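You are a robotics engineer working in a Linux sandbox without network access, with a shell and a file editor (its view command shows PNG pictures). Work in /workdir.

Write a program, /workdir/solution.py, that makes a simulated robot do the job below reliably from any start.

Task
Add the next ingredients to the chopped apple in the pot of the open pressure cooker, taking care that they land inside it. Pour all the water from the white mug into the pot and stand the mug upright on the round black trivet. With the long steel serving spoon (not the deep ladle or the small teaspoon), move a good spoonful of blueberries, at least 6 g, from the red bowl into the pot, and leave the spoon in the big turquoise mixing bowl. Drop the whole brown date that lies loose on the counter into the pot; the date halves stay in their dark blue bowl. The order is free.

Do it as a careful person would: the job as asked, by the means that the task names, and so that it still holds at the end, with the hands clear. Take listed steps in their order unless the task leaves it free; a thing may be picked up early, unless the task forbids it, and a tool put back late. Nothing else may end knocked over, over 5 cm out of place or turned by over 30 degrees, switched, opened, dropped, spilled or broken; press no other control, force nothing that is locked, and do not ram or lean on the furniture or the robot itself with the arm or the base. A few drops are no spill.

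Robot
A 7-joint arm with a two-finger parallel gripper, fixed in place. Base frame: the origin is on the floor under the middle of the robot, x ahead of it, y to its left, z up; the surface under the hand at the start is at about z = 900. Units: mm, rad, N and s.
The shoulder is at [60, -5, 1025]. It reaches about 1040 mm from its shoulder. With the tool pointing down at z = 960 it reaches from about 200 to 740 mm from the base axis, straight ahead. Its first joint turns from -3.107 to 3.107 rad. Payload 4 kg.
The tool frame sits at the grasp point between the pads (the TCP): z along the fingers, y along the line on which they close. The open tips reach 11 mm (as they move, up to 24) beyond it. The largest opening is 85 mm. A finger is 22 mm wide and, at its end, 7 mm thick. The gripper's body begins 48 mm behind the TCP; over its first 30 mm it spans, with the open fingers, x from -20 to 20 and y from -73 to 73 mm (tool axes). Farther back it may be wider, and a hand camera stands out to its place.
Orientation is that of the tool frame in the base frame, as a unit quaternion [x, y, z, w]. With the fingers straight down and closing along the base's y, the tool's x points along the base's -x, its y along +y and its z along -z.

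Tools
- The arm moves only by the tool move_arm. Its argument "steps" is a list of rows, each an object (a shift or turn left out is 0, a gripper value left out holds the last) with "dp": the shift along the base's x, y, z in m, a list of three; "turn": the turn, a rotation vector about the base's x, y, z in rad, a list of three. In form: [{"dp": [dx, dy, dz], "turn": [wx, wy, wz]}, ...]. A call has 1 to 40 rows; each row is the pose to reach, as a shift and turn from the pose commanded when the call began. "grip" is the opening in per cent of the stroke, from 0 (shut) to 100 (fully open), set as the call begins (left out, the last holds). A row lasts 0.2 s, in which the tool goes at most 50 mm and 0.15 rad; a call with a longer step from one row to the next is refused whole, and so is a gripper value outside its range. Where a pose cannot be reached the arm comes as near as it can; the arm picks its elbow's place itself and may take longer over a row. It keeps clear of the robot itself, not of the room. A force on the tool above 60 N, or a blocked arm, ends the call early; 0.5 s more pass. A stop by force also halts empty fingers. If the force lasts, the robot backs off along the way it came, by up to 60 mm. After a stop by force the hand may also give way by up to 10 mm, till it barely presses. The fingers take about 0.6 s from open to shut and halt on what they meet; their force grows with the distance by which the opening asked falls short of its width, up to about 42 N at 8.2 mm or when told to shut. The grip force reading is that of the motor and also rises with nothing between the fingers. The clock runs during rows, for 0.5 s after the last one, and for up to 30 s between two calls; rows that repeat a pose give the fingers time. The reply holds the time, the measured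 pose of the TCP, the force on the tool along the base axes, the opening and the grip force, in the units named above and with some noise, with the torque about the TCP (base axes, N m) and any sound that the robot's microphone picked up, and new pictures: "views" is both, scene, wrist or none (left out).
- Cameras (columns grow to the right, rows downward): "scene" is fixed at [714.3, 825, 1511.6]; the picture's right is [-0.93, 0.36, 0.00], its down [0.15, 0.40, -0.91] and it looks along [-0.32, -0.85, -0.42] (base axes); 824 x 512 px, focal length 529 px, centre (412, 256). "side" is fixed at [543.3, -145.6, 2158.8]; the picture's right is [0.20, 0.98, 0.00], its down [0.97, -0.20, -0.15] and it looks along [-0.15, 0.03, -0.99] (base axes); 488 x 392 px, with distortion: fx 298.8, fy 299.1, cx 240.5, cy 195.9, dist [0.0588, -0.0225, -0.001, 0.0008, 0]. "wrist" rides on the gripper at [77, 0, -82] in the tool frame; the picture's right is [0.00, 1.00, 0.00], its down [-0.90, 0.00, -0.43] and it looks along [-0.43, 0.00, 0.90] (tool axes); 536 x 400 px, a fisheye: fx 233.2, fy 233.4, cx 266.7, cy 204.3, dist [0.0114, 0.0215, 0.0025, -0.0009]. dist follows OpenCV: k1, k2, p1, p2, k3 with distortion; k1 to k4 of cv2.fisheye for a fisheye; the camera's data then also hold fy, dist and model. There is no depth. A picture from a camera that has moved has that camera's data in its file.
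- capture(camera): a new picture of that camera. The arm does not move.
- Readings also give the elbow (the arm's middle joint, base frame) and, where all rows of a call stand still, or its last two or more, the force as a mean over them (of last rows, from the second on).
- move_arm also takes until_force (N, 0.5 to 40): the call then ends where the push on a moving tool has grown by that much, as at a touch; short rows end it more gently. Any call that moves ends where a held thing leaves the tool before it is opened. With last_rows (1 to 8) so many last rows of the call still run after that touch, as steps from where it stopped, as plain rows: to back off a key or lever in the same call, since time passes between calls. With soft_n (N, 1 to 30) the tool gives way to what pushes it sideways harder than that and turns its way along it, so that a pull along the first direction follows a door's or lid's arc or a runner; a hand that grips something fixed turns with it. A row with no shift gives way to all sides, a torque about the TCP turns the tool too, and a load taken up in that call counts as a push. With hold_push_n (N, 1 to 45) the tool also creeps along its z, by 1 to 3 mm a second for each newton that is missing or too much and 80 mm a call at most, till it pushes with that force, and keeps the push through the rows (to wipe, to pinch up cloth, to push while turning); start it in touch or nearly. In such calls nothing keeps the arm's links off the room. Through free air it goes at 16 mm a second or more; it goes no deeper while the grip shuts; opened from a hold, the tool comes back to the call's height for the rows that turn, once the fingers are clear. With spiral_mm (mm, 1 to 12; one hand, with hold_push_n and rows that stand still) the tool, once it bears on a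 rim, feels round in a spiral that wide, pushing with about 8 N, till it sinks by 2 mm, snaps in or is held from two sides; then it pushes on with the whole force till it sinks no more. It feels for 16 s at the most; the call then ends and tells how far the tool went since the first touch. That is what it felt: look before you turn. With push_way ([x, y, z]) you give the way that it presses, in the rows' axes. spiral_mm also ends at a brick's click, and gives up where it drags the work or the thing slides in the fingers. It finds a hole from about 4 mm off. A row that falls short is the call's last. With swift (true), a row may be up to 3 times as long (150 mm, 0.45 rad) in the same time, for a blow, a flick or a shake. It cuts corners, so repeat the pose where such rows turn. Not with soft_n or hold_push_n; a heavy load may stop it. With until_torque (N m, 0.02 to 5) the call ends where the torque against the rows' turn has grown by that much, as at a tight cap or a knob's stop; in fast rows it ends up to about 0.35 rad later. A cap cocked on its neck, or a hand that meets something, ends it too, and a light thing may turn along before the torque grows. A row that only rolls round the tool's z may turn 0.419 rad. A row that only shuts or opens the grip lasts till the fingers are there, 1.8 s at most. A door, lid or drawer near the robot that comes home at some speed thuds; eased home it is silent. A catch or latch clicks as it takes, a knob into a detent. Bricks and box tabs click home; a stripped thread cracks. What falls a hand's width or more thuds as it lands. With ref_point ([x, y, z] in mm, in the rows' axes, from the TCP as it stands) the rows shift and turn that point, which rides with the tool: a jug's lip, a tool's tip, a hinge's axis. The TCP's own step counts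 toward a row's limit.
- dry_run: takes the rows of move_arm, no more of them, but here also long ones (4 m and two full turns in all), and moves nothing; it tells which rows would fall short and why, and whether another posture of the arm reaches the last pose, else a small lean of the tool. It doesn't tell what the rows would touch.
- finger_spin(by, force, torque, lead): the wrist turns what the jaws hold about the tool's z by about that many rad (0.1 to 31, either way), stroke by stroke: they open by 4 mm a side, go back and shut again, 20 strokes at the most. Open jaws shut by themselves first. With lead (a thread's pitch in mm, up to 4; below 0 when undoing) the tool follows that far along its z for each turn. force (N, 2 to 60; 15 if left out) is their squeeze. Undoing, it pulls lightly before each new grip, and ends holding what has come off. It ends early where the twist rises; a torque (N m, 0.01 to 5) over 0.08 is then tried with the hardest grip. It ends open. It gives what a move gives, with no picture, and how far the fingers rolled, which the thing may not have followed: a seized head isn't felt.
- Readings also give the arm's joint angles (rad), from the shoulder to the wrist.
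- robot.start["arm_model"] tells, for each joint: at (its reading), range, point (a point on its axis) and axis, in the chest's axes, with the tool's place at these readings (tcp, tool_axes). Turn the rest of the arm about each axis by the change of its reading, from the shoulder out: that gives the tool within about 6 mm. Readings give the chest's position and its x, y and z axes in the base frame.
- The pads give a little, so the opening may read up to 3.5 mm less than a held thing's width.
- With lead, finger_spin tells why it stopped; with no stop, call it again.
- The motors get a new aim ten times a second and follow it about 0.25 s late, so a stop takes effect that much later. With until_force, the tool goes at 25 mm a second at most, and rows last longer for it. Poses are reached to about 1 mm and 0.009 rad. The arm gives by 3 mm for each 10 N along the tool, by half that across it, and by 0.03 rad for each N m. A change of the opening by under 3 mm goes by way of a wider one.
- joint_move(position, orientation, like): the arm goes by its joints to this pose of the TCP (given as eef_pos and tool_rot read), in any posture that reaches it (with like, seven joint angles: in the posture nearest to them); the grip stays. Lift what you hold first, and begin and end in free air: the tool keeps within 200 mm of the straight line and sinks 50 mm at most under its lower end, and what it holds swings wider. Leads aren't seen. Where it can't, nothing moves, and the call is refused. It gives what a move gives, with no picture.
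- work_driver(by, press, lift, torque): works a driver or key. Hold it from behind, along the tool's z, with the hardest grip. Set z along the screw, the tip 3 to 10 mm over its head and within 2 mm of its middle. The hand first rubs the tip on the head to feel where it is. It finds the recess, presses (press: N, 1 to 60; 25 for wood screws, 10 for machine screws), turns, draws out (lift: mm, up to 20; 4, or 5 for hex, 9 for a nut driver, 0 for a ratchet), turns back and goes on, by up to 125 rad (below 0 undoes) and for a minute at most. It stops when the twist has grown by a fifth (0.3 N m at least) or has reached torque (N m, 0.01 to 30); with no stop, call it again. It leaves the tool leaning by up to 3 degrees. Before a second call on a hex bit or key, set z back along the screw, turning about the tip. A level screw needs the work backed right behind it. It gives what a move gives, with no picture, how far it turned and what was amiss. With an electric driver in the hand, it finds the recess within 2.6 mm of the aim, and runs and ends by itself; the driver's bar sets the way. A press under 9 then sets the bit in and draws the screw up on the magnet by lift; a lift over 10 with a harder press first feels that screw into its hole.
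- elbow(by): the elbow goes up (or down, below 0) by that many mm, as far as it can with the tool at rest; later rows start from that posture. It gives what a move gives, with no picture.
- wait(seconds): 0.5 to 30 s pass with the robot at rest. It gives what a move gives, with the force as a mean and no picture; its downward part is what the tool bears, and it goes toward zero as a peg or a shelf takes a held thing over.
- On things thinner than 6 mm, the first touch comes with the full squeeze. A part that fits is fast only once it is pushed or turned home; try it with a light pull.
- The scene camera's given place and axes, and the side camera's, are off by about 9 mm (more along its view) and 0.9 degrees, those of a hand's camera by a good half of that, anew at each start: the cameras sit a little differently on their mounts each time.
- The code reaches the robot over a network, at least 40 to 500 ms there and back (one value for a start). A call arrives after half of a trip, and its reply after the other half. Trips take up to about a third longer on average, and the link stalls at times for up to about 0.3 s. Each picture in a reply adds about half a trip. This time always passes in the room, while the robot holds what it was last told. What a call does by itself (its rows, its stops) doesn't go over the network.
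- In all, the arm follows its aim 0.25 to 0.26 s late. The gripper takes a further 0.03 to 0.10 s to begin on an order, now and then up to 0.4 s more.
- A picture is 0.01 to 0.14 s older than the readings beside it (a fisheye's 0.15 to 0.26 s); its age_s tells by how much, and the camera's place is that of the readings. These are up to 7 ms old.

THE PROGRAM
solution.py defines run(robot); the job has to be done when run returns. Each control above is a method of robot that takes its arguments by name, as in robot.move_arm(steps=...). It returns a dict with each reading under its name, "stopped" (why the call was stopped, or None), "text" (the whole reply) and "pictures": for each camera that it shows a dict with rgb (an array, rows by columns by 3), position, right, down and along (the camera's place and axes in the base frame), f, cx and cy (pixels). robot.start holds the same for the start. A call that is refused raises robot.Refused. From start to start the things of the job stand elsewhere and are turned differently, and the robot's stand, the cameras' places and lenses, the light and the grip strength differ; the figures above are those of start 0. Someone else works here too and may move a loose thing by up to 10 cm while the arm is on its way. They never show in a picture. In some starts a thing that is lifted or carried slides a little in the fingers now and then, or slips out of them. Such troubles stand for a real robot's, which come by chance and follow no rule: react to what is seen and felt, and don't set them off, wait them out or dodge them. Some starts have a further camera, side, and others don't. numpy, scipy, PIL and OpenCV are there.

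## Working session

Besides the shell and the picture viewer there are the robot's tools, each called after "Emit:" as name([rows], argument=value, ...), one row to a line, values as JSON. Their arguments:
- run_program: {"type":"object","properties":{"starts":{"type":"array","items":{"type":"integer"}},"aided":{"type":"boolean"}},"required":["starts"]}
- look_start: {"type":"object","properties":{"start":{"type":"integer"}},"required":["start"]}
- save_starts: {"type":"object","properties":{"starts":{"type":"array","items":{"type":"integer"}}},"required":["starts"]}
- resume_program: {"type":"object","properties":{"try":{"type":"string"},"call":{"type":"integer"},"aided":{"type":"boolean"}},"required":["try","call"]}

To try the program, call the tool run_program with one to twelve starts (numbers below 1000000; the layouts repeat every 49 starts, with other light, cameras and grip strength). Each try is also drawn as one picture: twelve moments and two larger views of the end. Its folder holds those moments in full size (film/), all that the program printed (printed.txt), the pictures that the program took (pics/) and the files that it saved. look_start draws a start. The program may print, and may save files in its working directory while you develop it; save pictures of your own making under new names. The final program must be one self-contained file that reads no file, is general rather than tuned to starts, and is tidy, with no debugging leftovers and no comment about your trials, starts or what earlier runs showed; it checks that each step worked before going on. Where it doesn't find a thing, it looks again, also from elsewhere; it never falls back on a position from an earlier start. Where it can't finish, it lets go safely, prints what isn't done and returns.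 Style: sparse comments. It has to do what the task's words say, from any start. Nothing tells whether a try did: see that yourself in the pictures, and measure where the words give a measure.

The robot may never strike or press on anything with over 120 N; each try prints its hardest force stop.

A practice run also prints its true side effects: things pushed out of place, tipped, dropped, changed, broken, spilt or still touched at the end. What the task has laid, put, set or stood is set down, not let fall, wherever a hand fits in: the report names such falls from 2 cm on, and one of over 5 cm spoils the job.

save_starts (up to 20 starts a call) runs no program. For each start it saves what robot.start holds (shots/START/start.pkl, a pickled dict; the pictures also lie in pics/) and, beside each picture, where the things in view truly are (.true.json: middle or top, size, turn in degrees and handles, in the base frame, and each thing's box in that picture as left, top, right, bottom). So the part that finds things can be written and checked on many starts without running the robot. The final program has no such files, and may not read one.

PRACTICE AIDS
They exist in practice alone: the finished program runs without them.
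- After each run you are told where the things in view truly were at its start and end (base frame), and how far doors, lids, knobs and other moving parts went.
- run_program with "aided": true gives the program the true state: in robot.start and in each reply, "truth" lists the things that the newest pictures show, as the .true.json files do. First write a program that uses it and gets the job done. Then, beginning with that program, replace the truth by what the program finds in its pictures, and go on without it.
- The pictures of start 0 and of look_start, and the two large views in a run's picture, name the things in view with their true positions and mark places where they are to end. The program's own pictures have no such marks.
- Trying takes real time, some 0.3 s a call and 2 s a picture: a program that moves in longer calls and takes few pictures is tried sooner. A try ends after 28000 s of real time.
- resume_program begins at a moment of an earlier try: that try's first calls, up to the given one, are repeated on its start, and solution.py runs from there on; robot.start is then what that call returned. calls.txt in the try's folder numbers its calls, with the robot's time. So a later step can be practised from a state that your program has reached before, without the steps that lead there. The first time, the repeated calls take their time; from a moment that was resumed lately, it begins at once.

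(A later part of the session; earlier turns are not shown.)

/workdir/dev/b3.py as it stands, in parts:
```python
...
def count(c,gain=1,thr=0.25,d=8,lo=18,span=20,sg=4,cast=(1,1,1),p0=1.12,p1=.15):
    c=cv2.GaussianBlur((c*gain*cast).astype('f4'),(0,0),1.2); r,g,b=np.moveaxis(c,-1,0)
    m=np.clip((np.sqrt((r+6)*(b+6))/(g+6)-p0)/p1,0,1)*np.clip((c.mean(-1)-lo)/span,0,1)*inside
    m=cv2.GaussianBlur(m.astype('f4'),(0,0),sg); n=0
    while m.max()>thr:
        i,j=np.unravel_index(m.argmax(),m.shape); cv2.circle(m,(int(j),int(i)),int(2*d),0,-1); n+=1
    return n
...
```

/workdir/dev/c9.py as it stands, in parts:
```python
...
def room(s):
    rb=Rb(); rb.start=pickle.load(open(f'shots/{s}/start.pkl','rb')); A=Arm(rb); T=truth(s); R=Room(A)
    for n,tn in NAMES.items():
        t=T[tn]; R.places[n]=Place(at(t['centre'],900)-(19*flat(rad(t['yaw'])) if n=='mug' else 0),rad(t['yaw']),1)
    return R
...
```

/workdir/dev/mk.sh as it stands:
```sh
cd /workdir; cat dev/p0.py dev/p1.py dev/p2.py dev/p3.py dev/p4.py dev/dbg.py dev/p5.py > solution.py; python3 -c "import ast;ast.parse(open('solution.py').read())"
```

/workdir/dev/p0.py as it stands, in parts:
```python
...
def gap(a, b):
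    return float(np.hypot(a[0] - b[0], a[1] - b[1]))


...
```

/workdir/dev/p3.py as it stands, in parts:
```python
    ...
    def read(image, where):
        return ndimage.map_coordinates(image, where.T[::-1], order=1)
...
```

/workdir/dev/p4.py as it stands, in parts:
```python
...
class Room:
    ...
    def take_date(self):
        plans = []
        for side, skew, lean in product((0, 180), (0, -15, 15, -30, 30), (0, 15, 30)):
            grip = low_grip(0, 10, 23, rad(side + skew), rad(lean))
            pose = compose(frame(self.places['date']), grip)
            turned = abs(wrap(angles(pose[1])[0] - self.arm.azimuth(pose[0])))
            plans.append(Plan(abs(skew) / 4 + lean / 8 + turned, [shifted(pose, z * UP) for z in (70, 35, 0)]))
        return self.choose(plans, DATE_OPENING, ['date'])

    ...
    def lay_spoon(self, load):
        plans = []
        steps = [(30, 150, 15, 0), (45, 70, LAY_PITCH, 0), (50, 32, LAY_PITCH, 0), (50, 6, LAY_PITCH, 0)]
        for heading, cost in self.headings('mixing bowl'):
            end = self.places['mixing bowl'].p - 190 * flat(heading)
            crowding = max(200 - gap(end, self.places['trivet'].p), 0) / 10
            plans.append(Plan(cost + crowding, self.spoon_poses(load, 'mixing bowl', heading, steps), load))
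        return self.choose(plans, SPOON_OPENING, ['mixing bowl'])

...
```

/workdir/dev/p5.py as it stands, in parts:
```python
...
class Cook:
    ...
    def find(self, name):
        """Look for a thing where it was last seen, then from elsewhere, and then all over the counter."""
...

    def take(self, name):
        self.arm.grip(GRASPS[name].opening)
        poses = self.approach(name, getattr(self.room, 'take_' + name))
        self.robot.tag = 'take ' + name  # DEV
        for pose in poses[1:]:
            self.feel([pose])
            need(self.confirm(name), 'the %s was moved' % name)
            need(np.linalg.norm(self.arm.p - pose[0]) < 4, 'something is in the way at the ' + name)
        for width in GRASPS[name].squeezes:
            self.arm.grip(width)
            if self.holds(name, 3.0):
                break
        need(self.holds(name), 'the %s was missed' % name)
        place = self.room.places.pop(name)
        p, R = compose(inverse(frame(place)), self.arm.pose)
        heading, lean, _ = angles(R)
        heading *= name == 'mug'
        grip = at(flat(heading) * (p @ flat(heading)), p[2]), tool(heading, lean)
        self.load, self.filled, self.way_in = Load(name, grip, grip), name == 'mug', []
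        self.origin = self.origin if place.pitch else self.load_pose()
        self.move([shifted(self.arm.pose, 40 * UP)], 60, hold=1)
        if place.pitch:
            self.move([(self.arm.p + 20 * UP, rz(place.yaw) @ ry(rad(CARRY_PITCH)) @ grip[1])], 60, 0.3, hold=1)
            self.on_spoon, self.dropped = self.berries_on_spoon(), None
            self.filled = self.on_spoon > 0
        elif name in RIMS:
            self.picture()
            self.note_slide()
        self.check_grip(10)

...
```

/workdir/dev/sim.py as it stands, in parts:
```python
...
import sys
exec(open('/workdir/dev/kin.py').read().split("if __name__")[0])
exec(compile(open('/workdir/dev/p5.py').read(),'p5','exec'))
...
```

```bash
cd /workdir; python3 - <<'EOF'
def sub(f,a,b,n=1):
    f='/workdir/dev/'+f
    s=open(f).read(); assert s.count(a)>=1,(f,a); open(f,'w').write(s.replace(a,b) if n==0 else s.replace(a,b,n))
sub('p4.py','''        plans = []
        steps = [(30, 150, 15, 0)''','''        """The handle sticks out over the rim, and should be out of the way of the mug on the trivet."""
        plans, trivet = [], self.places.get('trivet')
        steps = [(30, 150, 15, 0)''')
sub('p4.py',"crowding = max(200 - gap(end, self.places['trivet'].p), 0) / 10","crowding = max(200 - gap(end, trivet.p), 0) / 10 if trivet else 0")
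sub('p5.py','''    def take(self, name):
''','''    def take(self, name):
        if name == 'mug' and 'trivet' not in self.room.places:
            self.find('trivet')
''')
EOF
sh dev/mk.sh; cat dev/simall.sh; sed -n 1,200p dev/sim.py
```

```text
# simall.sh seed
cd /workdir; export OMP_NUM_THREADS=1 OPENBLAS_NUM_THREADS=1
python3 dev/sim.py 0 19 ${1:-0} > /tmp/sa.txt 2>&1 & python3 dev/sim.py 20 38 ${1:-0} > /tmp/sb.txt 2>&1; wait; cat /tmp/sa.txt /tmp/sb.txt | grep -v "^Trouble" | sed -E 's/ +/ /g' > /tmp/sim_${1:-0}.txt
# offline kinematic run of the whole job with true places: python3 dev/sim.py first last [shake] [v]
import sys
exec(open('/workdir/dev/kin.py').read().split("if __name__")[0])
exec(compile(open('/workdir/dev/p5.py').read(),'p5','exec'))
from summ import truth
NAMES={'mug':'mug','spoon':'serving spoon','date':'date','trivet':'trivet','mixing bowl':'mixing bowl','red bowl':'blueberry bowl','pot':'inner pot'}
class Fake:
    class Refused(Exception): pass
    def __init__(s,start):
        s.start=start; s.K=Kin(start); s.q=np.array(start['joint angles']); s.w=85.; s.f=0; s.tag=''; s.H=[]; s.ev=[]; s.t=0; s.obj=None; s.calls=0; s.wob=0; s.trace=[]
    def reply(s,text='',what=''):
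        p,R,P,A=s.K.fk(s.q); s.calls+=1
        if what: s.trace.append('%s %-12s p%s %s q%s'%(what,s.tag,p.round(0),np.degrees(angles(R)).round(0),s.q.round(1)))
        return {'eef_pos':p,'tool_rot':Rotation.from_matrix(R).as_quat(),'width':s.w,'finger_force':s.f,'elbow':P[3],'joint angles':s.q,'stopped':None,'text':text,'mean force':[0,0,0]}
    def rec(s,q): s.H.append((s.tag,q,s.cook.load,round(s.w),dict(s.cook.room.places),s.cook.filled))
    def run(s,steps):
        p,R=s.K.fk(s.q)[:2]; q=s.q; out=[]
        for row in steps:
            P,Q=p+1000*np.array(row['dp']),turn(row.get('turn',[0,0,0]))@R
            a,B=s.K.fk(q)[:2]; n=int(apart((a,B),(P,Q))/25)+1
            for k in range(1,n+1): q,e=s.K.ik(q,a+(P-a)*k/n,turn(turn_of(Q@B.T)*k/n)@B,n=10)
            out.append(q)
            if e>0.004: return out,False
        return out,True
    def move_arm(s,steps,grip=None,**k):
        if grip is not None:
            s.w,s.f=grip*.85,0
            if s.obj and s.w<s.obj: s.w,s.f=s.obj,20
        qs,ok=s.run(steps); s.t+=0.2*len(qs)+1
        for q in qs[::2]+qs[-1:]: s.rec(q)
        s.q=qs[-1]
        if not ok: s.ev.append('SHORT '+s.tag)
        return s.reply('' if ok else 'out of reach','move')
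    def dry_run(s,steps):
        ok=s.run(steps)[1]
        if not ok: s.ev.append('dry '+s.tag)
        return {'text':'' if ok else 'fall short'}
    def joint_move(s,position,orientation,like=None):
        if like is None: s.ev.append('NOLIKE '+s.tag); raise s.Refused('no like')
        q,e=s.K.ik(np.array(like),np.array(position),Rotation.from_quat(orientation).as_matrix(),n=20)
        qs=np.linspace(s.q,q,9); P=np.array([s.K.fk(x)[0] for x in qs])
        if e>0.004 or q[1]<-0.28 and q[0]<0.1 or np.linalg.norm(P-np.linspace(P[0],P[-1],9),axis=1).max()>200 or P[:,2].min()<min(P[0,2],P[-1,2])-50:
            s.ev.append('r'); raise s.Refused('no way')
        for x in qs[2::2]: s.rec(x)
        if np.linalg.norm(P[0]-P[-1])<1: s.wob=max(s.wob,max(apart(s.K.fk(x)[:2],s.K.fk(q)[:2]) for x in qs))
        s.t+=1.5+abs(q-s.q).max()*1.5; s.q=q
        return s.reply('','jump')
    def elbow(s,by):
        p,R=s.K.fk(s.q)[:2]; s.ev.append('e')
        for _ in range(60):
            a,Q,P,A=s.K.fk(s.q); J=np.vstack([np.cross(A,a-P).T/1000,A.T]); n=np.linalg.svd(J)[2][-1]
            c=[s.K.ik(np.clip(s.q+0.06*k*n,*s.K.lim.T),p,R) for k in(-1,1)]; c=[(s.K.fk(q)[2][3][2],i,q) for i,(q,e) in enumerate(c) if e<0.002]
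            if not c or max(c)[0]<P[3][2]+0.3: break
            s.q=max(c)[2]; s.rec(s.q)
        s.t+=2
        return s.reply('','elbow')
    def wait(s,seconds): s.t+=seconds; return s.reply()
    def say(s,*a):
        if a[0]=='TROUBLE': s.ev.append('TROUBLE %s (%s)'%(a[1],s.tag))
    def seen(s,*a): pass
    def save(s): pass
class SimCook(Cook):
    def picture(s): s.view=None
    def locate(s,views,name,centre=None,reach=None):
        s.room.places[name]=s.true[name]; return s.true[name]
    def survey(s):
        s.robot.tag='survey'; s.sweep(LOOK_ROUND); s.room.places['pot']=s.true['pot']
        a=np.degrees(s.arm.azimuth(s.true['pot'].p)); s.sweep([(a - 45, 450, 250, 75, 15), (a - 25, 360, 250, 0, 0), (a - 30, 420, 250, -75, 15)])
        s.room.places.update(s.true); s.homes=dict(s.true)
    def confirm(s,name,leeway=8):
        if name in s.shake and s.robot.tag.startswith('near'):
            s.true[name]=s.shake.pop(name); return None
        return s.true[name]
    def note_slide(s): return 0
    def brown_in_pot(s): return 0.1*(s.load is None)
    def berries_on_spoon(s): return 20*(s.robot.tag=='count')
    def take(s,name):
        s.robot.obj={'date':23,'spoon':10,'mug':78.8}[name]; s.robot.obj,o=None,s.robot.obj; s.arm.grip(GRASPS[name].opening); s.robot.obj=o
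        Cook.take(s,name)
    def feel(s,poses,force=2.5):
        if s.robot.tag=='stand': Cook.feel(s,[shifted(poses[0],15*UP)]); s.true['mug']=s.true['trivet']; return True
        return Cook.feel(s,poses)
def world(s,rng):
    T=truth(s); P={n:Place(at(T[tn]['centre'],900)-(19*flat(rad(T[tn]['yaw'])) if n=='mug' else 0),rad(T[tn]['yaw']),1) for n,tn in NAMES.items()}
    return P
RAD={'mug':60,'spoon':50,'date':25,'trivet':90,'mixing bowl':105,'red bowl':88,'pot':150}
def discs(n,pl): return [(pl.p+s*flat(pl.yaw),r) for s,r in ({'spoon':[(-125,12),(-80,12),(-40,12),(0,12),(40,12),(95,40)],'mug':[(0,42),(55,25)]}.get(n) or [(0,RAD[n])])]
def shake(P,rng,names):
    out={}
    for n in names:
        for _ in range(50):
            pl=P[n]._replace(p=P[n].p+rng.uniform(40,100)*flat(rng.uniform(0,7)),yaw=P[n].yaw+rng.uniform(-.3,.3))
            if pl.p[0]>170+RAD[n]*.6 and all(gap(a,b)>r+q+5 for m in P if m!=n for o in (P[m],out.get(m,P[m])) for a,r in discs(n,pl) for b,q in discs(m,o)): out[n]=pl; break
    return out
def go(s,seed,verbose):
    global search,share
    rng=np.random.default_rng(seed*100+s); rb=Fake(pickle.load(open(f'/workdir/shots/{s}/start.pkl','rb')))
    def make(robot):
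        c=SimCook(robot); c.true=world(s,rng); c.shake=shake(c.true,rng,['date','spoon','mug','trivet','red bowl','mixing bowl']) if seed else {}
        W=iter([2,0]*9); c.arm.weigh=lambda:next(W); rb.cook=c; return c
    search=lambda *a:None; share=lambda *a:0.7
    out=[]; G=dict(globals()); G.update(Cook=make,Spy=lambda r:r,print=lambda *a:out.append(' '.join(map(str,a))))
    import types; types.FunctionType(run.__code__,G)(rb)
    c=rb.cook; Q=np.array([h[1] for h in rb.H]); room=Room(c.arm); link=(99,''); hand=(99,''); el=(9999,''); tilt=0
    for tag,q,ld,w,places,filled in rb.H:
        p,R,P,A=rb.K.fk(q); room.places=places; el=min(el,(P[3][2],tag))
        if not places: continue
        pts=np.vstack([np.linspace(P[2],P[3],6),np.linspace(P[3],P[5],8)]); tb=room.tubes(())[1:]
        link=min(link,(min(room.clearance(pts,tb,150),pts[:,2].min()-900)-46,tag))
        if tag[:4] in('near','find','surv'):
            n=tag[5:]; pts=p+carried(w,ld)@R.T; tb=room.tubes([n] if n in GRASPS else []); cl=room.clearance(pts,tb,60); hand=min(hand,(cl,tag))
            if verbose and cl<12: k=np.argmin([room.clearance(pts,tb[i:i+1],60) for i in range(len(tb))]); print(tag,'cl %.0f'%cl,tb[k],p.round(0),np.degrees(angles(R)).round(0),'hand only %.0f'%room.clearance(p+carried(w,None)@R.T,tb,60))
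    from collections import Counter
    print('%2d %s t%3.0f n%3d elbow %4.0f %-11s link %3.0f %-11s hand %2.0f %-16s q2 %4.1f q3 %3.1f q5 %3.1f q6 %4.1f q7 %3.1f'%(s,out[-1][:8],rb.t,rb.calls,el[0],el[1],*link,*hand,Q[:,1].min(),abs(Q[:,2]).max(),abs(Q[:,4]).max(),Q[:,5].min(),abs(Q[:,6]).max()),'q1 %.1f w%.0f'%(abs(Q[:,0]).max(),rb.wob),' '.join('%s*%d'%x for x in Counter(rb.ev).items()),flush=True)
    if verbose: print('\n'.join(rb.trace))
if __name__=='__main__':
    for s in range(int(sys.argv[1]),int(sys.argv[2])+1): go(s,int(sys.argv[3]) if len(sys.argv)>3 else 0,len(sys.argv)>4)
```

```bash
cd /workdir; time sh dev/simall.sh 2; cut -c1-190 /tmp/sim_2.txt
```

```text
 0 All done t371 n148 elbow 1204 pour link 57 take mug hand 16 near pot q2 -0.4 q3 0.7 q5 1.7 q6 0.5 q7 2.5 q1 1.7 w0 r*3
 1 All done t424 n166 elbow 1221 pour link 99 hand 17 near pot q2 -0.4 q3 1.4 q5 1.0 q6 0.5 q7 3.0 q1 1.6 w0 r*6
 2 All done t405 n164 elbow 1231 pour link 98 pour hand 29 near pot q2 -0.4 q3 0.8 q5 1.2 q6 0.5 q7 2.4 q1 1.5 w0 r*2
 3 All done t381 n150 elbow 1230 pour link 97 pour hand 16 near pot q2 -0.7 q3 0.8 q5 1.2 q6 0.4 q7 2.5 q1 1.8 w0 r*4
 4 All done t394 n155 elbow 1123 pour link 99 hand 16 near date q2 -0.4 q3 1.8 q5 1.3 q6 0.3 q7 2.5 q1 1.5 w0 r*2
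 5 All done t429 n168 elbow 1192 pour link 99 hand 16 near pot q2 -0.6 q3 1.5 q5 1.2 q6 0.5 q7 2.9 q1 1.6 w0 r*4
 6 All done t362 n142 elbow 1150 pour link 66 take mug hand 16 near pot q2 -0.4 q3 1.3 q5 1.1 q6 0.5 q7 2.4 q1 2.2 w0 r*2
 7 All done t385 n155 elbow 1263 pour link 99 hand 17 near pot q2 -0.4 q3 1.0 q5 1.2 q6 0.5 q7 2.5 q1 1.6 w0 r*2
 8 All done t391 n155 elbow 1176 pour link 99 hand 11 near red bowl q2 -0.4 q3 1.6 q5 1.2 q6 0.4 q7 2.5 q1 1.8 w0 r*4
 9 All done t394 n156 elbow 1273 take mug link 99 hand 16 near pot q2 -0.4 q3 0.9 q5 1.5 q6 0.5 q7 2.9 q1 1.7 w0 r*7
10 All done t384 n154 elbow 1215 pour link 90 pour hand 16 near pot q2 -0.4 q3 0.8 q5 1.2 q6 0.5 q7 2.4 q1 1.7 w0 r*2
11 All done t381 n151 elbow 1279 pour link 99 hand 17 near pot q2 -0.4 q3 1.0 q5 1.4 q6 0.4 q7 2.5 q1 2.0 w0 r*6
12 All done t430 n168 elbow 1278 pour link 99 hand 16 near pot q2 -0.6 q3 0.9 q5 1.3 q6 0.6 q7 2.8 q1 1.9 w0 r*9
13 All done t364 n147 elbow 1214 pour link 91 pour hand 17 near pot q2 -0.4 q3 0.9 q5 1.2 q6 0.2 q7 2.5 q1 1.7 w0 r*2
14 All done t387 n154 elbow 1229 pour link 63 take mug hand 16 near pot q2 -0.4 q3 1.0 q5 1.1 q6 0.5 q7 2.6 q1 1.6 w0 r*2
15 All done t395 n157 elbow 1119 pour link 99 hand 16 near pot q2 -0.4 q3 1.9 q5 1.8 q6 0.4 q7 2.5 q1 1.7 w0 r*4 e*2
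16 All done t422 n172 elbow 1255 near mug link 99 hand 17 near pot q2 -0.4 q3 1.6 q5 1.2 q6 0.5 q7 2.9 q1 1.7 w0 r*3 dry near pot*1
17 All done t397 n157 elbow 1256 pour link 99 hand 17 near pot q2 -0.6 q3 0.8 q5 1.2 q6 0.7 q7 2.7 q1 1.8 w0 r*5
18 All done t422 n164 elbow 1198 pour link 99 hand 16 near pot q2 -0.5 q3 1.5 q5 1.2 q6 0.4 q7 2.9 q1 1.7 w0 r*6
19 All done t417 n166 elbow 1160 pour link 99 hand 16 near pot q2 -0.4 q3 1.6 q5 1.2 q6 0.5 q7 2.8 q1 1.6 w0 r*3
20 All done t396 n155 elbow 1202 pour link 99 hand 16 near pot q2 -0.4 q3 1.0 q5 1.9 q6 0.6 q7 2.8 q1 1.7 w0 r*2
21 All done t419 n165 elbow 1186 pour link 99 hand 16 near pot q2 -0.4 q3 1.3 q5 1.2 q6 0.6 q7 3.0 q1 1.6 w0 r*2
22 All done t374 n150 elbow 1232 pour link 99 pour hand 17 near pot q2 -0.7 q3 1.0 q5 1.1 q6 0.0 q7 2.5 q1 1.8 w0 r*4
23 All done t380 n153 elbow 1258 tip link 99 hand 16 near pot q2 -0.4 q3 0.9 q5 1.5 q6 0.6 q7 2.5 q1 1.6 w0 r*3
24 All done t388 n155 elbow 1259 pour link 99 hand 17 near pot q2 -0.4 q3 0.8 q5 1.2 q6 0.4 q7 2.6 q1 1.6 w0 r*3
25 All done t375 n149 elbow 1245 pour link 55 near mug hand 17 near pot q2 -0.4 q3 0.7 q5 1.2 q6 0.7 q7 3.0 q1 1.7 w0 r*3
26 All done t402 n166 elbow 1214 near mug link 99 hand 16 near pot q2 -0.4 q3 1.3 q5 1.2 q6 0.5 q7 2.5 q1 1.6 w0 r*2 dry near pot*1
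27 All done t427 n170 elbow 1203 near mug link 42 near mug hand 14 near pot q2 -0.5 q3 1.3 q5 1.7 q6 0.5 q7 3.0 q1 1.7 w0 r*5
28 All done t372 n150 elbow 1240 pour link 99 hand 17 near pot q2 -0.5 q3 0.7 q5 1.2 q6 -0.1 q7 2.5 q1 1.6 w0 r*4
29 All done t381 n153 elbow 1241 pour link 99 hand 16 near pot q2 -0.7 q3 1.0 q5 1.3 q6 0.6 q7 2.5 q1 1.7 w0 r*5
30 All done t395 n156 elbow 1156 pour link 99 hand 24 near red bowl q2 -0.4 q3 1.3 q5 1.1 q6 0.6 q7 2.4 q1 1.6 w0 r*2
31 All done t405 n159 elbow 1175 pour link 96 take spoon hand 17 near pot q2 -0.4 q3 1.6 q5 1.2 q6 0.4 q7 2.8 q1 1.7 w0 r*4
32 All done t389 n154 elbow 1192 pour link 99 hand 15 find trivet q2 -0.4 q3 1.6 q5 1.3 q6 0.4 q7 2.7 q1 1.7 w0 r*2
33 All done t377 n152 elbow 1240 pour link 99 hand 17 near pot q2 -0.4 q3 0.9 q5 1.3 q6 0.6 q7 2.5 q1 1.6 w0 r*3
34 All done t424 n161 elbow 1183 pour link 99 hand 16 near date q2 -0.8 q3 1.6 q5 1.2 q6 0.4 q7 3.0 q1 1.7 w0 r*10
35 All done t384 n155 elbow 1244 pour link 99 hand 16 near pot q2 -0.4 q3 1.2 q5 1.6 q6 0.5 q7 2.7 q1 1.6 w0 r*3
36 All done t421 n168 elbow 1154 pour link 70 near mug hand 17 near pot q2 -0.4 q3 1.6 q5 1.2 q6 0.5 q7 2.9 q1 1.7 w5 r*3
37 All done t391 n155 elbow 1249 pour link 99 hand 16 near pot q2 -0.4 q3 1.2 q5 1.2 q6 0.6 q7 3.0 q1 1.7 w0 r*2
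38 All done t412 n164 elbow 1202 pour link 99 hand 17 near pot q2 -0.4 q3 1.5 q5 1.1 q6 0.5 q7 2.9 q1 1.6 w0 r*5
real	3m57.498s
user	6m32.172s
sys	0m0.334s
```

```bash
cd /workdir; sh dev/mk.sh
```

```text
(no output)
```

Emit:
run_program(starts=[29,30,32,33,34,35,36,38])

```text
start 29: the program ran to its end; ended at 380 s after 180 calls; force stops 0; side effects: none; picture: runs/029_start29/film.png
truly, at the start (base frame, mm): mug middle [377.0, -376.0, 947.0], turned 95.0 degrees; inner pot middle [782.0, -150.0, 1056.0], turned -57.0 degrees; trivet middle [390.0, -30.0, 909.0], turned -90.0 degrees; serving spoon middle [270.0, -250.0, 911.0], turned -90.0 degrees; blueberry bowl middle [502.0, 288.0, 928.0], turned -90.0 degrees; mixing bowl middle [280.0, 140.0, 943.0], turned -90.0 degrees; date middle [344.0, -254.0, 910.0], turned 108.0 degrees; pressure key middle [659.0, -186.0, 1053.0], slid to -0.0 (shut 0.0, open 2.0); steam key middle [659.0, -186.0, 1032.0], slid to -0.0 (shut 0.0, open 2.0); stop key middle [659.0, -186.0, 1004.0], slid to -0.0 (shut 0.0, open 2.0); spatula middle [567.0, -35.0, 927.0], turned 64.0 degrees; apple piece middle [715.0, -126.0, 1047.0], turned -58.0 degrees; apple piece middle [717.0, -178.0, 1040.0], turned 76.0 degrees; apple piece middle [735.0, -176.0, 1057.0], turned 129.0 degrees; minutes dial middle [669.0, -225.0, 976.0], turned to 0.0 degrees (shut 0.0, open 270.0); apple piece middle [741.0, -105.0, 1031.0], turned -137.0 degrees
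truly, at the end (base frame, mm): mug middle [385.0, -11.0, 965.0], turned 108.0 degrees; inner pot middle [782.0, -150.0, 1056.0], turned -57.0 degrees; trivet middle [390.0, -30.0, 909.0], turned -90.0 degrees; serving spoon middle [228.0, 185.0, 970.0], turned -42.0 degrees; blueberry bowl middle [502.0, 288.0, 928.0], turned -91.0 degrees; mixing bowl middle [280.0, 140.0, 943.0], turned -90.0 degrees; date middle [816.0, -162.0, 1053.0], turned -87.0 degrees; spatula middle [567.0, -35.0, 927.0], turned 64.0 degrees; pressure key middle [659.0, -186.0, 1053.0], slid to -0.0 (shut 0.0, open 2.0); steam key middle [659.0, -186.0, 1032.0], slid to -0.0 (shut 0.0, open 2.0); stop key middle [659.0, -186.0, 1004.0], slid to -0.0 (shut 0.0, open 2.0); apple piece middle [715.0, -126.0, 1047.0], turned -58.0 degrees; minutes dial middle [669.0, -225.0, 976.0], turned to 0.0 degrees (shut 0.0, open 270.0); apple piece middle [717.0, -178.0, 1039.0], turned 75.0 degrees; date bowl middle [643.0, 92.0, 919.0], turned -90.0 degrees; date half middle [653.0, 73.0, 912.0], turned 0.0 degrees
truly, parts that move: pressure key slides from 0 (shut) to 2 (open) mm: -0 at the start, -0 to -0 on the way, -0 at the end; steam key slides from 0 (shut) to 2 (open) mm: -0 at the start, -0 to -0 on the way, -0 at the end; stop key slides from 0 (shut) to 2 (open) mm: -0 at the start, -0 to -0 on the way, -0 at the end; minutes dial turns from 0 (shut) to 270 (open) degrees: 0 at the start, 0 to 0 on the way, 0 at the end; simmer key slides from 0 (shut) to 2 (open) mm: -0 at the start, -0 to -0 on the way, -0 at the end; warm key slides from 0 (shut) to 2 (open) mm: -0 at the start, -0 to -0 on the way, -0 at the end; start key slides from 0 (shut) to 2 (open) mm: -0 at the start, -0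 to -0 on the way, -0 at the end; dial turns from 0 (shut) to 355 (open) degrees: 0 at the start, 0 to 0 on the way, 0 at the end
Trouble: the arm was stopped
All done.

start 30: the program ran to its end; ended at 336 s after 152 calls; force stops 0; side effects: none; picture: runs/029_start30/film.png
truly, at the start (base frame, mm): mug middle [471.0, -277.0, 947.0], turned 169.0 degrees; inner pot middle [832.0, -150.0, 1056.0], turned -57.0 degrees; trivet middle [440.0, -30.0, 909.0], turned -90.0 degrees; serving spoon middle [316.0, -390.0, 911.0], turned 67.0 degrees; blueberry bowl middle [530.0, 190.0, 928.0], turned -90.0 degrees; mixing bowl middle [330.0, 140.0, 943.0], turned -90.0 degrees; date middle [307.0, -209.0, 910.0], turned -142.0 degrees; spatula middle [617.0, -35.0, 927.0], turned 64.0 degrees; pressure key middle [709.0, -186.0, 1053.0], slid to -0.0 (shut 0.0, open 2.0); steam key middle [709.0, -186.0, 1032.0], slid to -0.0 (shut 0.0, open 2.0); stop key middle [709.0, -186.0, 1004.0], slid to -0.0 (shut 0.0, open 2.0); minutes dial middle [719.0, -225.0, 976.0], turned to 0.0 degrees (shut 0.0, open 270.0); apple piece middle [785.0, -176.0, 1057.0], turned 129.0 degrees; apple piece middle [802.0, -95.0, 1050.0], turned -147.0 degrees; apple piece middle [801.0, -144.0, 1055.0], turned -113.0 degrees; start key middle [751.0, -249.0, 1004.0], slid to -0.0 (shut 0.0, open 2.0)
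truly, at the end (base frame, mm): mug middle [423.0, -37.0, 965.0], turned -161.0 degrees; inner pot middle [832.0, -150.0, 1056.0], turned -57.0 degrees; trivet middle [440.0, -30.0, 909.0], turned -90.0 degrees; serving spoon middle [271.0, 176.0, 970.0], turned -32.0 degrees; blueberry bowl middle [530.0, 190.0, 928.0], turned -90.0 degrees; mixing bowl middle [330.0, 140.0, 943.0], turned -90.0 degrees; date middle [851.0, -137.0, 1051.0], turned 28.0 degrees; spatula middle [617.0, -35.0, 927.0], turned 64.0 degrees; pressure key middle [709.0, -186.0, 1053.0], slid to -0.0 (shut 0.0, open 2.0); steam key middle [709.0, -186.0, 1032.0], slid to -0.0 (shut 0.0, open 2.0); stop key middle [709.0, -186.0, 1004.0], slid to -0.0 (shut 0.0, open 2.0); minutes dial middle [719.0, -225.0, 976.0], turned to 0.0 degrees (shut 0.0, open 270.0); date bowl middle [693.0, 92.0, 919.0], turned -90.0 degrees; date half middle [703.0, 73.0, 912.0], turned 0.0 degrees; simmer key middle [751.0, -249.0, 1053.0], slid to -0.0 (shut 0.0, open 2.0); warm key middle [751.0, -249.0, 1032.0], slid to -0.0 (shut 0.0, open 2.0)
truly, parts that move: pressure key slides from 0 (shut) to 2 (open) mm: -0 at the start, -0 to -0 on the way, -0 at the end; steam key slides from 0 (shut) to 2 (open) mm: -0 at the start, -0 to -0 on the way, -0 at the end; stop key slides from 0 (shut) to 2 (open) mm: -0 at the start, -0 to -0 on the way, -0 at the end; minutes dial turns from 0 (shut) to 270 (open) degrees: 0 at the start, 0 to 0 on the way, 0 at the end; start key slides from 0 (shut) to 2 (open) mm: -0 at the start, -0 to -0 on the way, -0 at the end; simmer key slides from 0 (shut) to 2 (open) mm: -0 at the start, -0 to -0 on the way, -0 at the end; dial turns from 0 (shut) to 355 (open) degrees: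 0 at the start, 0 to 0 on the way, 0 at the end; warm key slides from 0 (shut) to 2 (open) mm: -0 at the start, -0 to -0 on the way, -0 at the end
All done.

start 32: the program ran to its end; ended at 375 s after 159 calls; force stops 0; side effects: none; picture: runs/029_start32/film.png
truly, at the start (base frame, mm): mug middle [357.0, -430.0, 947.0], turned -66.0 degrees; inner pot middle [782.0, -100.0, 1056.0], turned -57.0 degrees; trivet middle [390.0, 20.0, 909.0], turned -90.0 degrees; serving spoon middle [319.0, -261.0, 911.0], turned -174.0 degrees; blueberry bowl middle [480.0, 240.0, 928.0], turned -90.0 degrees; mixing bowl middle [280.0, 190.0, 943.0], turned -90.0 degrees; date middle [262.0, -164.0, 910.0], turned -174.0 degrees; spatula middle [567.0, 15.0, 927.0], turned 64.0 degrees; pressure key middle [659.0, -136.0, 1053.0], slid to -0.0 (shut 0.0, open 2.0); steam key middle [659.0, -136.0, 1032.0], slid to -0.0 (shut 0.0, open 2.0); stop key middle [659.0, -136.0, 1004.0], slid to -0.0 (shut 0.0, open 2.0); apple piece middle [715.0, -76.0, 1047.0], turned -58.0 degrees; minutes dial middle [669.0, -175.0, 976.0], turned to 0.0 degrees (shut 0.0, open 270.0); apple piece middle [717.0, -128.0, 1040.0], turned 76.0 degrees; apple piece middle [722.0, -94.0, 1025.0], turned -108.0 degrees; simmer key middle [701.0, -199.0, 1053.0], slid to -0.0 (shut 0.0, open 2.0)
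truly, at the end (base frame, mm): mug middle [390.0, 42.0, 965.0], turned 100.0 degrees; inner pot middle [782.0, -100.0, 1056.0], turned -57.0 degrees; trivet middle [390.0, 20.0, 909.0], turned -90.0 degrees; serving spoon middle [214.0, 213.0, 971.0], turned -19.0 degrees; blueberry bowl middle [480.0, 240.0, 928.0], turned -90.0 degrees; mixing bowl middle [280.0, 190.0, 943.0], turned -90.0 degrees; date middle [809.0, -88.0, 1053.0], turned -15.0 degrees; spatula middle [567.0, 15.0, 927.0], turned 64.0 degrees; pressure key middle [659.0, -136.0, 1053.0], slid to -0.0 (shut 0.0, open 2.0); steam key middle [659.0, -136.0, 1032.0], slid to -0.0 (shut 0.0, open 2.0); stop key middle [659.0, -136.0, 1004.0], slid to -0.0 (shut 0.0, open 2.0); apple piece middle [715.0, -76.0, 1047.0], turned -58.0 degrees; minutes dial middle [669.0, -175.0, 976.0], turned to 0.0 degrees (shut 0.0, open 270.0); apple piece middle [722.0, -94.0, 1025.0], turned -107.0 degrees; apple piece middle [717.0, -128.0, 1039.0], turned 75.0 degrees; apple piece middle [728.0, -75.0, 1003.0], turned 171.0 degrees
truly, parts that move: pressure key slides from 0 (shut) to 2 (open) mm: -0 at the start, -0 to -0 on the way, -0 at the end; steam key slides from 0 (shut) to 2 (open) mm: -0 at the start, -0 to -0 on the way, -0 at the end; stop key slides from 0 (shut) to 2 (open) mm: -0 at the start, -0 to -0 on the way, -0 at the end; minutes dial turns from 0 (shut) to 270 (open) degrees: 0 at the start, 0 to 0 on the way, 0 at the end; simmer key slides from 0 (shut) to 2 (open) mm: -0 at the start, -0 to -0 on the way, -0 at the end; warm key slides from 0 (shut) to 2 (open) mm: -0 at the start, -0 to -0 on the way, -0 at the end; dial turns from 0 (shut) to 355 (open) degrees: 0 at the start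, 0 to 0 on the way, 0 at the end; start key slides from 0 (shut) to 2 (open) mm: -0 at the start, -0 to -0 on the way, -0 at the end
All done.

start 33: the program ran to its end; ended at 1664 s after 842 calls; force stops 0; side effects: mug tipped; spilled 169 ml or g; mug was dropped, not set down; something was spilt; picture: runs/029_start33/film.png
truly, at the start (base frame, mm): mug middle [408.0, -457.0, 947.0], turned 157.0 degrees; inner pot middle [782.0, -150.0, 1056.0], turned -57.0 degrees; trivet middle [390.0, -30.0, 909.0], turned -90.0 degrees; serving spoon middle [270.0, -250.0, 911.0], turned -90.0 degrees; blueberry bowl middle [480.0, 190.0, 928.0], turned -90.0 degrees; mixing bowl middle [280.0, 140.0, 943.0], turned -90.0 degrees; date middle [453.0, -278.0, 910.0], turned -51.0 degrees; spatula middle [567.0, -35.0, 927.0], turned 64.0 degrees; date bowl middle [643.0, 92.0, 919.0], turned -90.0 degrees; date half middle [653.0, 107.0, 912.0], turned 26.0 degrees; date half middle [653.0, 73.0, 912.0], turned 0.0 degrees; apple piece middle [715.0, -126.0, 1047.0], turned -58.0 degrees; apple piece middle [752.0, -95.0, 1050.0], turned -147.0 degrees; apple piece middle [741.0, -105.0, 1031.0], turned -137.0 degrees; pressure key middle [659.0, -186.0, 1053.0], slid to -0.0 (shut 0.0, open 2.0); steam key middle [659.0, -186.0, 1032.0], slid to -0.0 (shut 0.0, open 2.0)
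truly, at the end (base frame, mm): mug middle [372.0, -513.0, 931.0], turned 121.0 degrees; inner pot middle [782.0, -150.0, 1056.0], turned -57.0 degrees; trivet middle [390.0, -30.0, 909.0], turned -90.0 degrees; serving spoon middle [230.0, 187.0, 970.0], turned -42.0 degrees; blueberry bowl middle [480.0, 190.0, 928.0], turned -90.0 degrees; mixing bowl middle [280.0, 140.0, 943.0], turned -90.0 degrees; date middle [803.0, -144.0, 1053.0], turned -25.0 degrees; oats dish middle [595.0, 550.0, 923.0], turned -90.0 degrees; apple middle [550.0, 640.0, 933.0], turned -40.0 degrees; apple middle [525.0, 735.0, 933.0], turned 10.0 degrees; apple middle [630.0, 710.0, 933.0], turned -90.0 degrees; vanilla bowl middle [766.0, 463.0, 919.0], turned -40.0 degrees
truly, parts that move: pressure key slides from 0 (shut) to 2 (open) mm: -0 at the start, -0 to -0 on the way, -0 at the end; steam key slides from 0 (shut) to 2 (open) mm: -0 at the start, -0 to -0 on the way, -0 at the end; stop key slides from 0 (shut) to 2 (open) mm: -0 at the start, -0 to -0 on the way, -0 at the end; simmer key slides from 0 (shut) to 2 (open) mm: -0 at the start, -0 to -0 on the way, -0 at the end; minutes dial turns from 0 (shut) to 270 (open) degrees: 0 at the start, 0 to 0 on the way, 0 at the end; warm key slides from 0 (shut) to 2 (open) mm: -0 at the start, -0 to -0 on the way, -0 at the end; start key slides from 0 (shut) to 2 (open) mm: -0 at the start, -0 to -0 on the way, -0 at the end; dial turns from 0 (shut) to 355 (open) degrees: 0 at the start, 0 to 0 on the way, 0 at the end
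Trouble: the mug slipped out
Trouble: the mug is not where it was
Trouble: the mug is not where it was
Trouble: the mug is not where it was
Trouble: the mug is not where it was
Trouble: the mug is not where it was
Trouble: the mug is not where it was
Trouble: the mug is not where it was
Trouble: the mug is not where it was
Trouble: the mug is not where it was
Trouble: the mug is not where it was
Trouble: the mug is not where it was
Not done: pour the water into the pot; stand the mug on the trivet

start 34: the program ran to its end; ended at 366 s after 164 calls; force stops 0; side effects: none; picture: runs/029_start34/film.png
truly, at the start (base frame, mm): mug middle [286.0, -498.0, 947.0], turned -110.0 degrees; inner pot middle [782.0, -150.0, 1056.0], turned -57.0 degrees; trivet middle [390.0, -30.0, 909.0], turned -90.0 degrees; serving spoon middle [312.0, -313.0, 911.0], turned 159.0 degrees; blueberry bowl middle [480.0, 190.0, 928.0], turned -90.0 degrees; mixing bowl middle [280.0, 140.0, 943.0], turned -90.0 degrees; date middle [246.0, -32.0, 910.0], turned 99.0 degrees; pressure key middle [659.0, -186.0, 1053.0], slid to -0.0 (shut 0.0, open 2.0); steam key middle [659.0, -186.0, 1032.0], slid to -0.0 (shut 0.0, open 2.0); stop key middle [659.0, -186.0, 1004.0], slid to -0.0 (shut 0.0, open 2.0); spatula middle [567.0, -35.0, 927.0], turned 64.0 degrees; apple piece middle [715.0, -126.0, 1047.0], turned -58.0 degrees; apple piece middle [717.0, -178.0, 1040.0], turned 76.0 degrees; apple piece middle [722.0, -144.0, 1025.0], turned -108.0 degrees; apple piece middle [735.0, -176.0, 1057.0], turned 129.0 degrees; minutes dial middle [669.0, -225.0, 976.0], turned to 0.0 degrees (shut 0.0, open 270.0)
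truly, at the end (base frame, mm): mug middle [401.0, -13.0, 965.0], turned 64.0 degrees; inner pot middle [782.0, -150.0, 1056.0], turned -57.0 degrees; trivet middle [390.0, -30.0, 909.0], turned -90.0 degrees; serving spoon middle [217.0, 171.0, 971.0], turned -27.0 degrees; blueberry bowl middle [480.0, 190.0, 928.0], turned -90.0 degrees; mixing bowl middle [280.0, 140.0, 943.0], turned -90.0 degrees; date middle [812.0, -142.0, 1053.0], turned -69.0 degrees; spatula middle [567.0, -35.0, 927.0], turned 64.0 degrees; pressure key middle [659.0, -186.0, 1053.0], slid to -0.0 (shut 0.0, open 2.0); steam key middle [659.0, -186.0, 1032.0], slid to -0.0 (shut 0.0, open 2.0); stop key middle [659.0, -186.0, 1004.0], slid to -0.0 (shut 0.0, open 2.0); apple piece middle [715.0, -126.0, 1047.0], turned -58.0 degrees; minutes dial middle [669.0, -225.0, 976.0], turned to 0.0 degrees (shut 0.0, open 270.0); apple piece middle [722.0, -144.0, 1025.0], turned -108.0 degrees; apple piece middle [717.0, -178.0, 1039.0], turned 75.0 degrees; date bowl middle [643.0, 92.0, 919.0], turned -90.0 degrees
truly, parts that move: pressure key slides from 0 (shut) to 2 (open) mm: -0 at the start, -0 to -0 on the way, -0 at the end; steam key slides from 0 (shut) to 2 (open) mm: -0 at the start, -0 to -0 on the way, -0 at the end; stop key slides from 0 (shut) to 2 (open) mm: -0 at the start, -0 to -0 on the way, -0 at the end; minutes dial turns from 0 (shut) to 270 (open) degrees: 0 at the start, 0 to 0 on the way, 0 at the end; simmer key slides from 0 (shut) to 2 (open) mm: -0 at the start, -0 to -0 on the way, -0 at the end; warm key slides from 0 (shut) to 2 (open) mm: -0 at the start, -0 to -0 on the way, -0 at the end; start key slides from 0 (shut) to 2 (open) mm: -0 at the start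, -0 to -0 on the way, -0 at the end; dial turns from 0 (shut) to 355 (open) degrees: 0 at the start, 0 to 0 on the way, 0 at the end
All done.

start 35: the program ran to its end; ended at 367 s after 157 calls; force stops 0; side effects: none; picture: runs/029_start35/film.png
truly, at the start (base frame, mm): mug middle [385.0, -494.0, 947.0], turned 107.0 degrees; inner pot middle [782.0, -150.0, 1056.0], turned -57.0 degrees; trivet middle [390.0, -30.0, 909.0], turned -90.0 degrees; serving spoon middle [326.0, -279.0, 911.0], turned 179.0 degrees; blueberry bowl middle [480.0, 190.0, 928.0], turned -90.0 degrees; mixing bowl middle [280.0, 140.0, 943.0], turned -90.0 degrees; date middle [324.0, -213.0, 910.0], turned -90.0 degrees; spatula middle [567.0, -35.0, 927.0], turned 64.0 degrees; date bowl middle [643.0, 92.0, 919.0], turned -90.0 degrees; date half middle [653.0, 107.0, 912.0], turned 26.0 degrees; date half middle [653.0, 73.0, 912.0], turned 0.0 degrees; apple piece middle [715.0, -126.0, 1047.0], turned -58.0 degrees; apple piece middle [752.0, -95.0, 1050.0], turned -147.0 degrees; apple piece middle [741.0, -105.0, 1031.0], turned -137.0 degrees; steam key middle [659.0, -186.0, 1032.0], slid to -0.0 (shut 0.0, open 2.0); apple piece middle [777.0, -81.0, 1048.0], turned -123.0 degrees
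truly, at the end (base frame, mm): mug middle [380.0, -43.0, 965.0], turned -125.0 degrees; inner pot middle [782.0, -150.0, 1056.0], turned -57.0 degrees; trivet middle [390.0, -30.0, 909.0], turned -90.0 degrees; serving spoon middle [219.0, 172.0, 970.0], turned -27.0 degrees; blueberry bowl middle [480.0, 190.0, 928.0], turned -90.0 degrees; mixing bowl middle [280.0, 140.0, 943.0], turned -90.0 degrees; date middle [810.0, -136.0, 1055.0], turned -44.0 degrees; spatula middle [567.0, -35.0, 927.0], turned 64.0 degrees; pressure key middle [659.0, -186.0, 1053.0], slid to -0.0 (shut 0.0, open 2.0); steam key middle [659.0, -186.0, 1032.0], slid to -0.0 (shut 0.0, open 2.0); stop key middle [659.0, -186.0, 1004.0], slid to -0.0 (shut 0.0, open 2.0); apple piece middle [715.0, -126.0, 1047.0], turned -58.0 degrees; minutes dial middle [669.0, -225.0, 976.0], turned to 0.0 degrees (shut 0.0, open 270.0); apple piece middle [722.0, -144.0, 1025.0], turned -108.0 degrees; apple piece middle [717.0, -178.0, 1039.0], turned 75.0 degrees; simmer key middle [701.0, -249.0, 1053.0], slid to -0.0 (shut 0.0, open 2.0)
truly, parts that move: steam key slides from 0 (shut) to 2 (open) mm: -0 at the start, -0 to -0 on the way, -0 at the end; pressure key slides from 0 (shut) to 2 (open) mm: -0 at the start, -0 to -0 on the way, -0 at the end; stop key slides from 0 (shut) to 2 (open) mm: -0 at the start, -0 to -0 on the way, -0 at the end; simmer key slides from 0 (shut) to 2 (open) mm: -0 at the start, -0 to -0 on the way, -0 at the end; minutes dial turns from 0 (shut) to 270 (open) degrees: 0 at the start, 0 to 0 on the way, 0 at the end; warm key slides from 0 (shut) to 2 (open) mm: -0 at the start, -0 to -0 on the way, -0 at the end; start key slides from 0 (shut) to 2 (open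) mm: -0 at the start, -0 to -0 on the way, -0 at the end; dial turns from 0 (shut) to 355 (open) degrees: 0 at the start, 0 to 0 on the way, 0 at the end
All done.

start 36: the program ran to its end; ended at 399 s after 167 calls; force stops 0; side effects: none; picture: runs/029_start36/film.png
truly, at the start (base frame, mm): mug middle [465.0, -574.0, 947.0], turned -117.0 degrees; inner pot middle [832.0, -200.0, 1056.0], turned -57.0 degrees; trivet middle [440.0, -80.0, 909.0], turned -90.0 degrees; serving spoon middle [303.0, -392.0, 911.0], turned 100.0 degrees; blueberry bowl middle [530.0, 140.0, 928.0], turned -90.0 degrees; mixing bowl middle [330.0, 90.0, 943.0], turned -90.0 degrees; date middle [480.0, -274.0, 910.0], turned -1.0 degrees; spatula middle [617.0, -85.0, 927.0], turned 64.0 degrees; date bowl middle [693.0, 42.0, 919.0], turned -90.0 degrees; date half middle [703.0, 57.0, 912.0], turned 26.0 degrees; date half middle [703.0, 23.0, 912.0], turned 0.0 degrees; apple piece middle [765.0, -176.0, 1047.0], turned -58.0 degrees; apple piece middle [802.0, -145.0, 1050.0], turned -147.0 degrees; apple piece middle [791.0, -155.0, 1031.0], turned -137.0 degrees; pressure key middle [709.0, -236.0, 1053.0], slid to -0.0 (shut 0.0, open 2.0); steam key middle [709.0, -236.0, 1032.0], slid to -0.0 (shut 0.0, open 2.0)
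truly, at the end (base frame, mm): mug middle [459.0, -67.0, 965.0], turned 33.0 degrees; inner pot middle [832.0, -200.0, 1056.0], turned -57.0 degrees; trivet middle [440.0, -80.0, 909.0], turned -90.0 degrees; serving spoon middle [275.0, 137.0, 972.0], turned -41.0 degrees; blueberry bowl middle [530.0, 140.0, 928.0], turned -90.0 degrees; mixing bowl middle [330.0, 90.0, 943.0], turned -90.0 degrees; date middle [865.0, -193.0, 1051.0], turned -77.0 degrees; spatula middle [617.0, -85.0, 927.0], turned 64.0 degrees; pressure key middle [709.0, -236.0, 1053.0], slid to -0.0 (shut 0.0, open 2.0); steam key middle [709.0, -236.0, 1032.0], slid to -0.0 (shut 0.0, open 2.0); stop key middle [709.0, -236.0, 1004.0], slid to -0.0 (shut 0.0, open 2.0); apple piece middle [765.0, -176.0, 1047.0], turned -58.0 degrees; date bowl middle [693.0, 42.0, 919.0], turned -90.0 degrees; minutes dial middle [719.0, -275.0, 976.0], turned to 0.0 degrees (shut 0.0, open 270.0); date half middle [703.0, 23.0, 912.0], turned 0.0 degrees; date half middle [703.0, 57.0, 912.0], turned 26.0 degrees
truly, parts that move: pressure key slides from 0 (shut) to 2 (open) mm: -0 at the start, -0 to -0 on the way, -0 at the end; steam key slides from 0 (shut) to 2 (open) mm: -0 at the start, -0 to -0 on the way, -0 at the end; stop key slides from 0 (shut) to 2 (open) mm: -0 at the start, -0 to -0 on the way, -0 at the end; dial turns from 0 (shut) to 355 (open) degrees: 0 at the start, 0 to 0 on the way, 0 at the end; minutes dial turns from 0 (shut) to 270 (open) degrees: 0 at the start, 0 to 0 on the way, 0 at the end; simmer key slides from 0 (shut) to 2 (open) mm: -0 at the start, -0 to -0 on the way, -0 at the end; warm key slides from 0 (shut) to 2 (open) mm: -0 at the start, -0 to -0 on the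 way, -0 at the end; start key slides from 0 (shut) to 2 (open) mm: -0 at the start, -0 to -0 on the way, -0 at the end
Trouble: the arm was stopped
All done.

start 38: the program ran to its end; ended at 352 s after 154 calls; force stops 0; side effects: none; picture: runs/029_start38/film.png
truly, at the start (base frame, mm): mug middle [404.0, -465.0, 947.0], turned 96.0 degrees; inner pot middle [782.0, -150.0, 1056.0], turned -57.0 degrees; trivet middle [390.0, -30.0, 909.0], turned -90.0 degrees; serving spoon middle [239.0, -298.0, 911.0], turned 86.0 degrees; blueberry bowl middle [480.0, 190.0, 928.0], turned -90.0 degrees; mixing bowl middle [280.0, 140.0, 943.0], turned -90.0 degrees; date middle [356.0, -219.0, 910.0], turned -41.0 degrees; pressure key middle [659.0, -186.0, 1053.0], slid to -0.0 (shut 0.0, open 2.0); steam key middle [659.0, -186.0, 1032.0], slid to -0.0 (shut 0.0, open 2.0); stop key middle [659.0, -186.0, 1004.0], slid to -0.0 (shut 0.0, open 2.0); spatula middle [567.0, -35.0, 927.0], turned 64.0 degrees; apple piece middle [715.0, -126.0, 1047.0], turned -58.0 degrees; apple piece middle [717.0, -178.0, 1040.0], turned 76.0 degrees; apple piece middle [735.0, -176.0, 1057.0], turned 129.0 degrees; minutes dial middle [669.0, -225.0, 976.0], turned to 0.0 degrees (shut 0.0, open 270.0); apple piece middle [741.0, -105.0, 1031.0], turned -137.0 degrees
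truly, at the end (base frame, mm): mug middle [383.0, -44.0, 965.0], turned -114.0 degrees; inner pot middle [782.0, -150.0, 1056.0], turned -57.0 degrees; trivet middle [390.0, -30.0, 909.0], turned -90.0 degrees; serving spoon middle [219.0, 172.0, 970.0], turned -27.0 degrees; blueberry bowl middle [480.0, 190.0, 928.0], turned -90.0 degrees; mixing bowl middle [280.0, 140.0, 943.0], turned -90.0 degrees; date middle [807.0, -143.0, 1056.0], turned -10.0 degrees; spatula middle [567.0, -35.0, 927.0], turned 64.0 degrees; pressure key middle [659.0, -186.0, 1053.0], slid to -0.0 (shut 0.0, open 2.0); steam key middle [659.0, -186.0, 1032.0], slid to -0.0 (shut 0.0, open 2.0); stop key middle [659.0, -186.0, 1004.0], slid to -0.0 (shut 0.0, open 2.0); apple piece middle [715.0, -126.0, 1047.0], turned -58.0 degrees; minutes dial middle [669.0, -225.0, 976.0], turned to 0.0 degrees (shut 0.0, open 270.0); apple piece middle [717.0, -178.0, 1039.0], turned 75.0 degrees; date bowl middle [643.0, 92.0, 919.0], turned -90.0 degrees; date half middle [653.0, 73.0, 912.0], turned 0.0 degrees
truly, parts that move: pressure key slides from 0 (shut) to 2 (open) mm: -0 at the start, -0 to -0 on the way, -0 at the end; steam key slides from 0 (shut) to 2 (open) mm: -0 at the start, -0 to -0 on the way, -0 at the end; stop key slides from 0 (shut) to 2 (open) mm: -0 at the start, -0 to -0 on the way, -0 at the end; minutes dial turns from 0 (shut) to 270 (open) degrees: 0 at the start, 0 to 0 on the way, 0 at the end; simmer key slides from 0 (shut) to 2 (open) mm: -0 at the start, -0 to -0 on the way, -0 at the end; warm key slides from 0 (shut) to 2 (open) mm: -0 at the start, -0 to -0 on the way, -0 at the end; start key slides from 0 (shut) to 2 (open) mm: -0 at the start, -0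 to -0 on the way, -0 at the end; dial turns from 0 (shut) to 355 (open) degrees: 0 at the start, 0 to 0 on the way, 0 at the end
All done.
```

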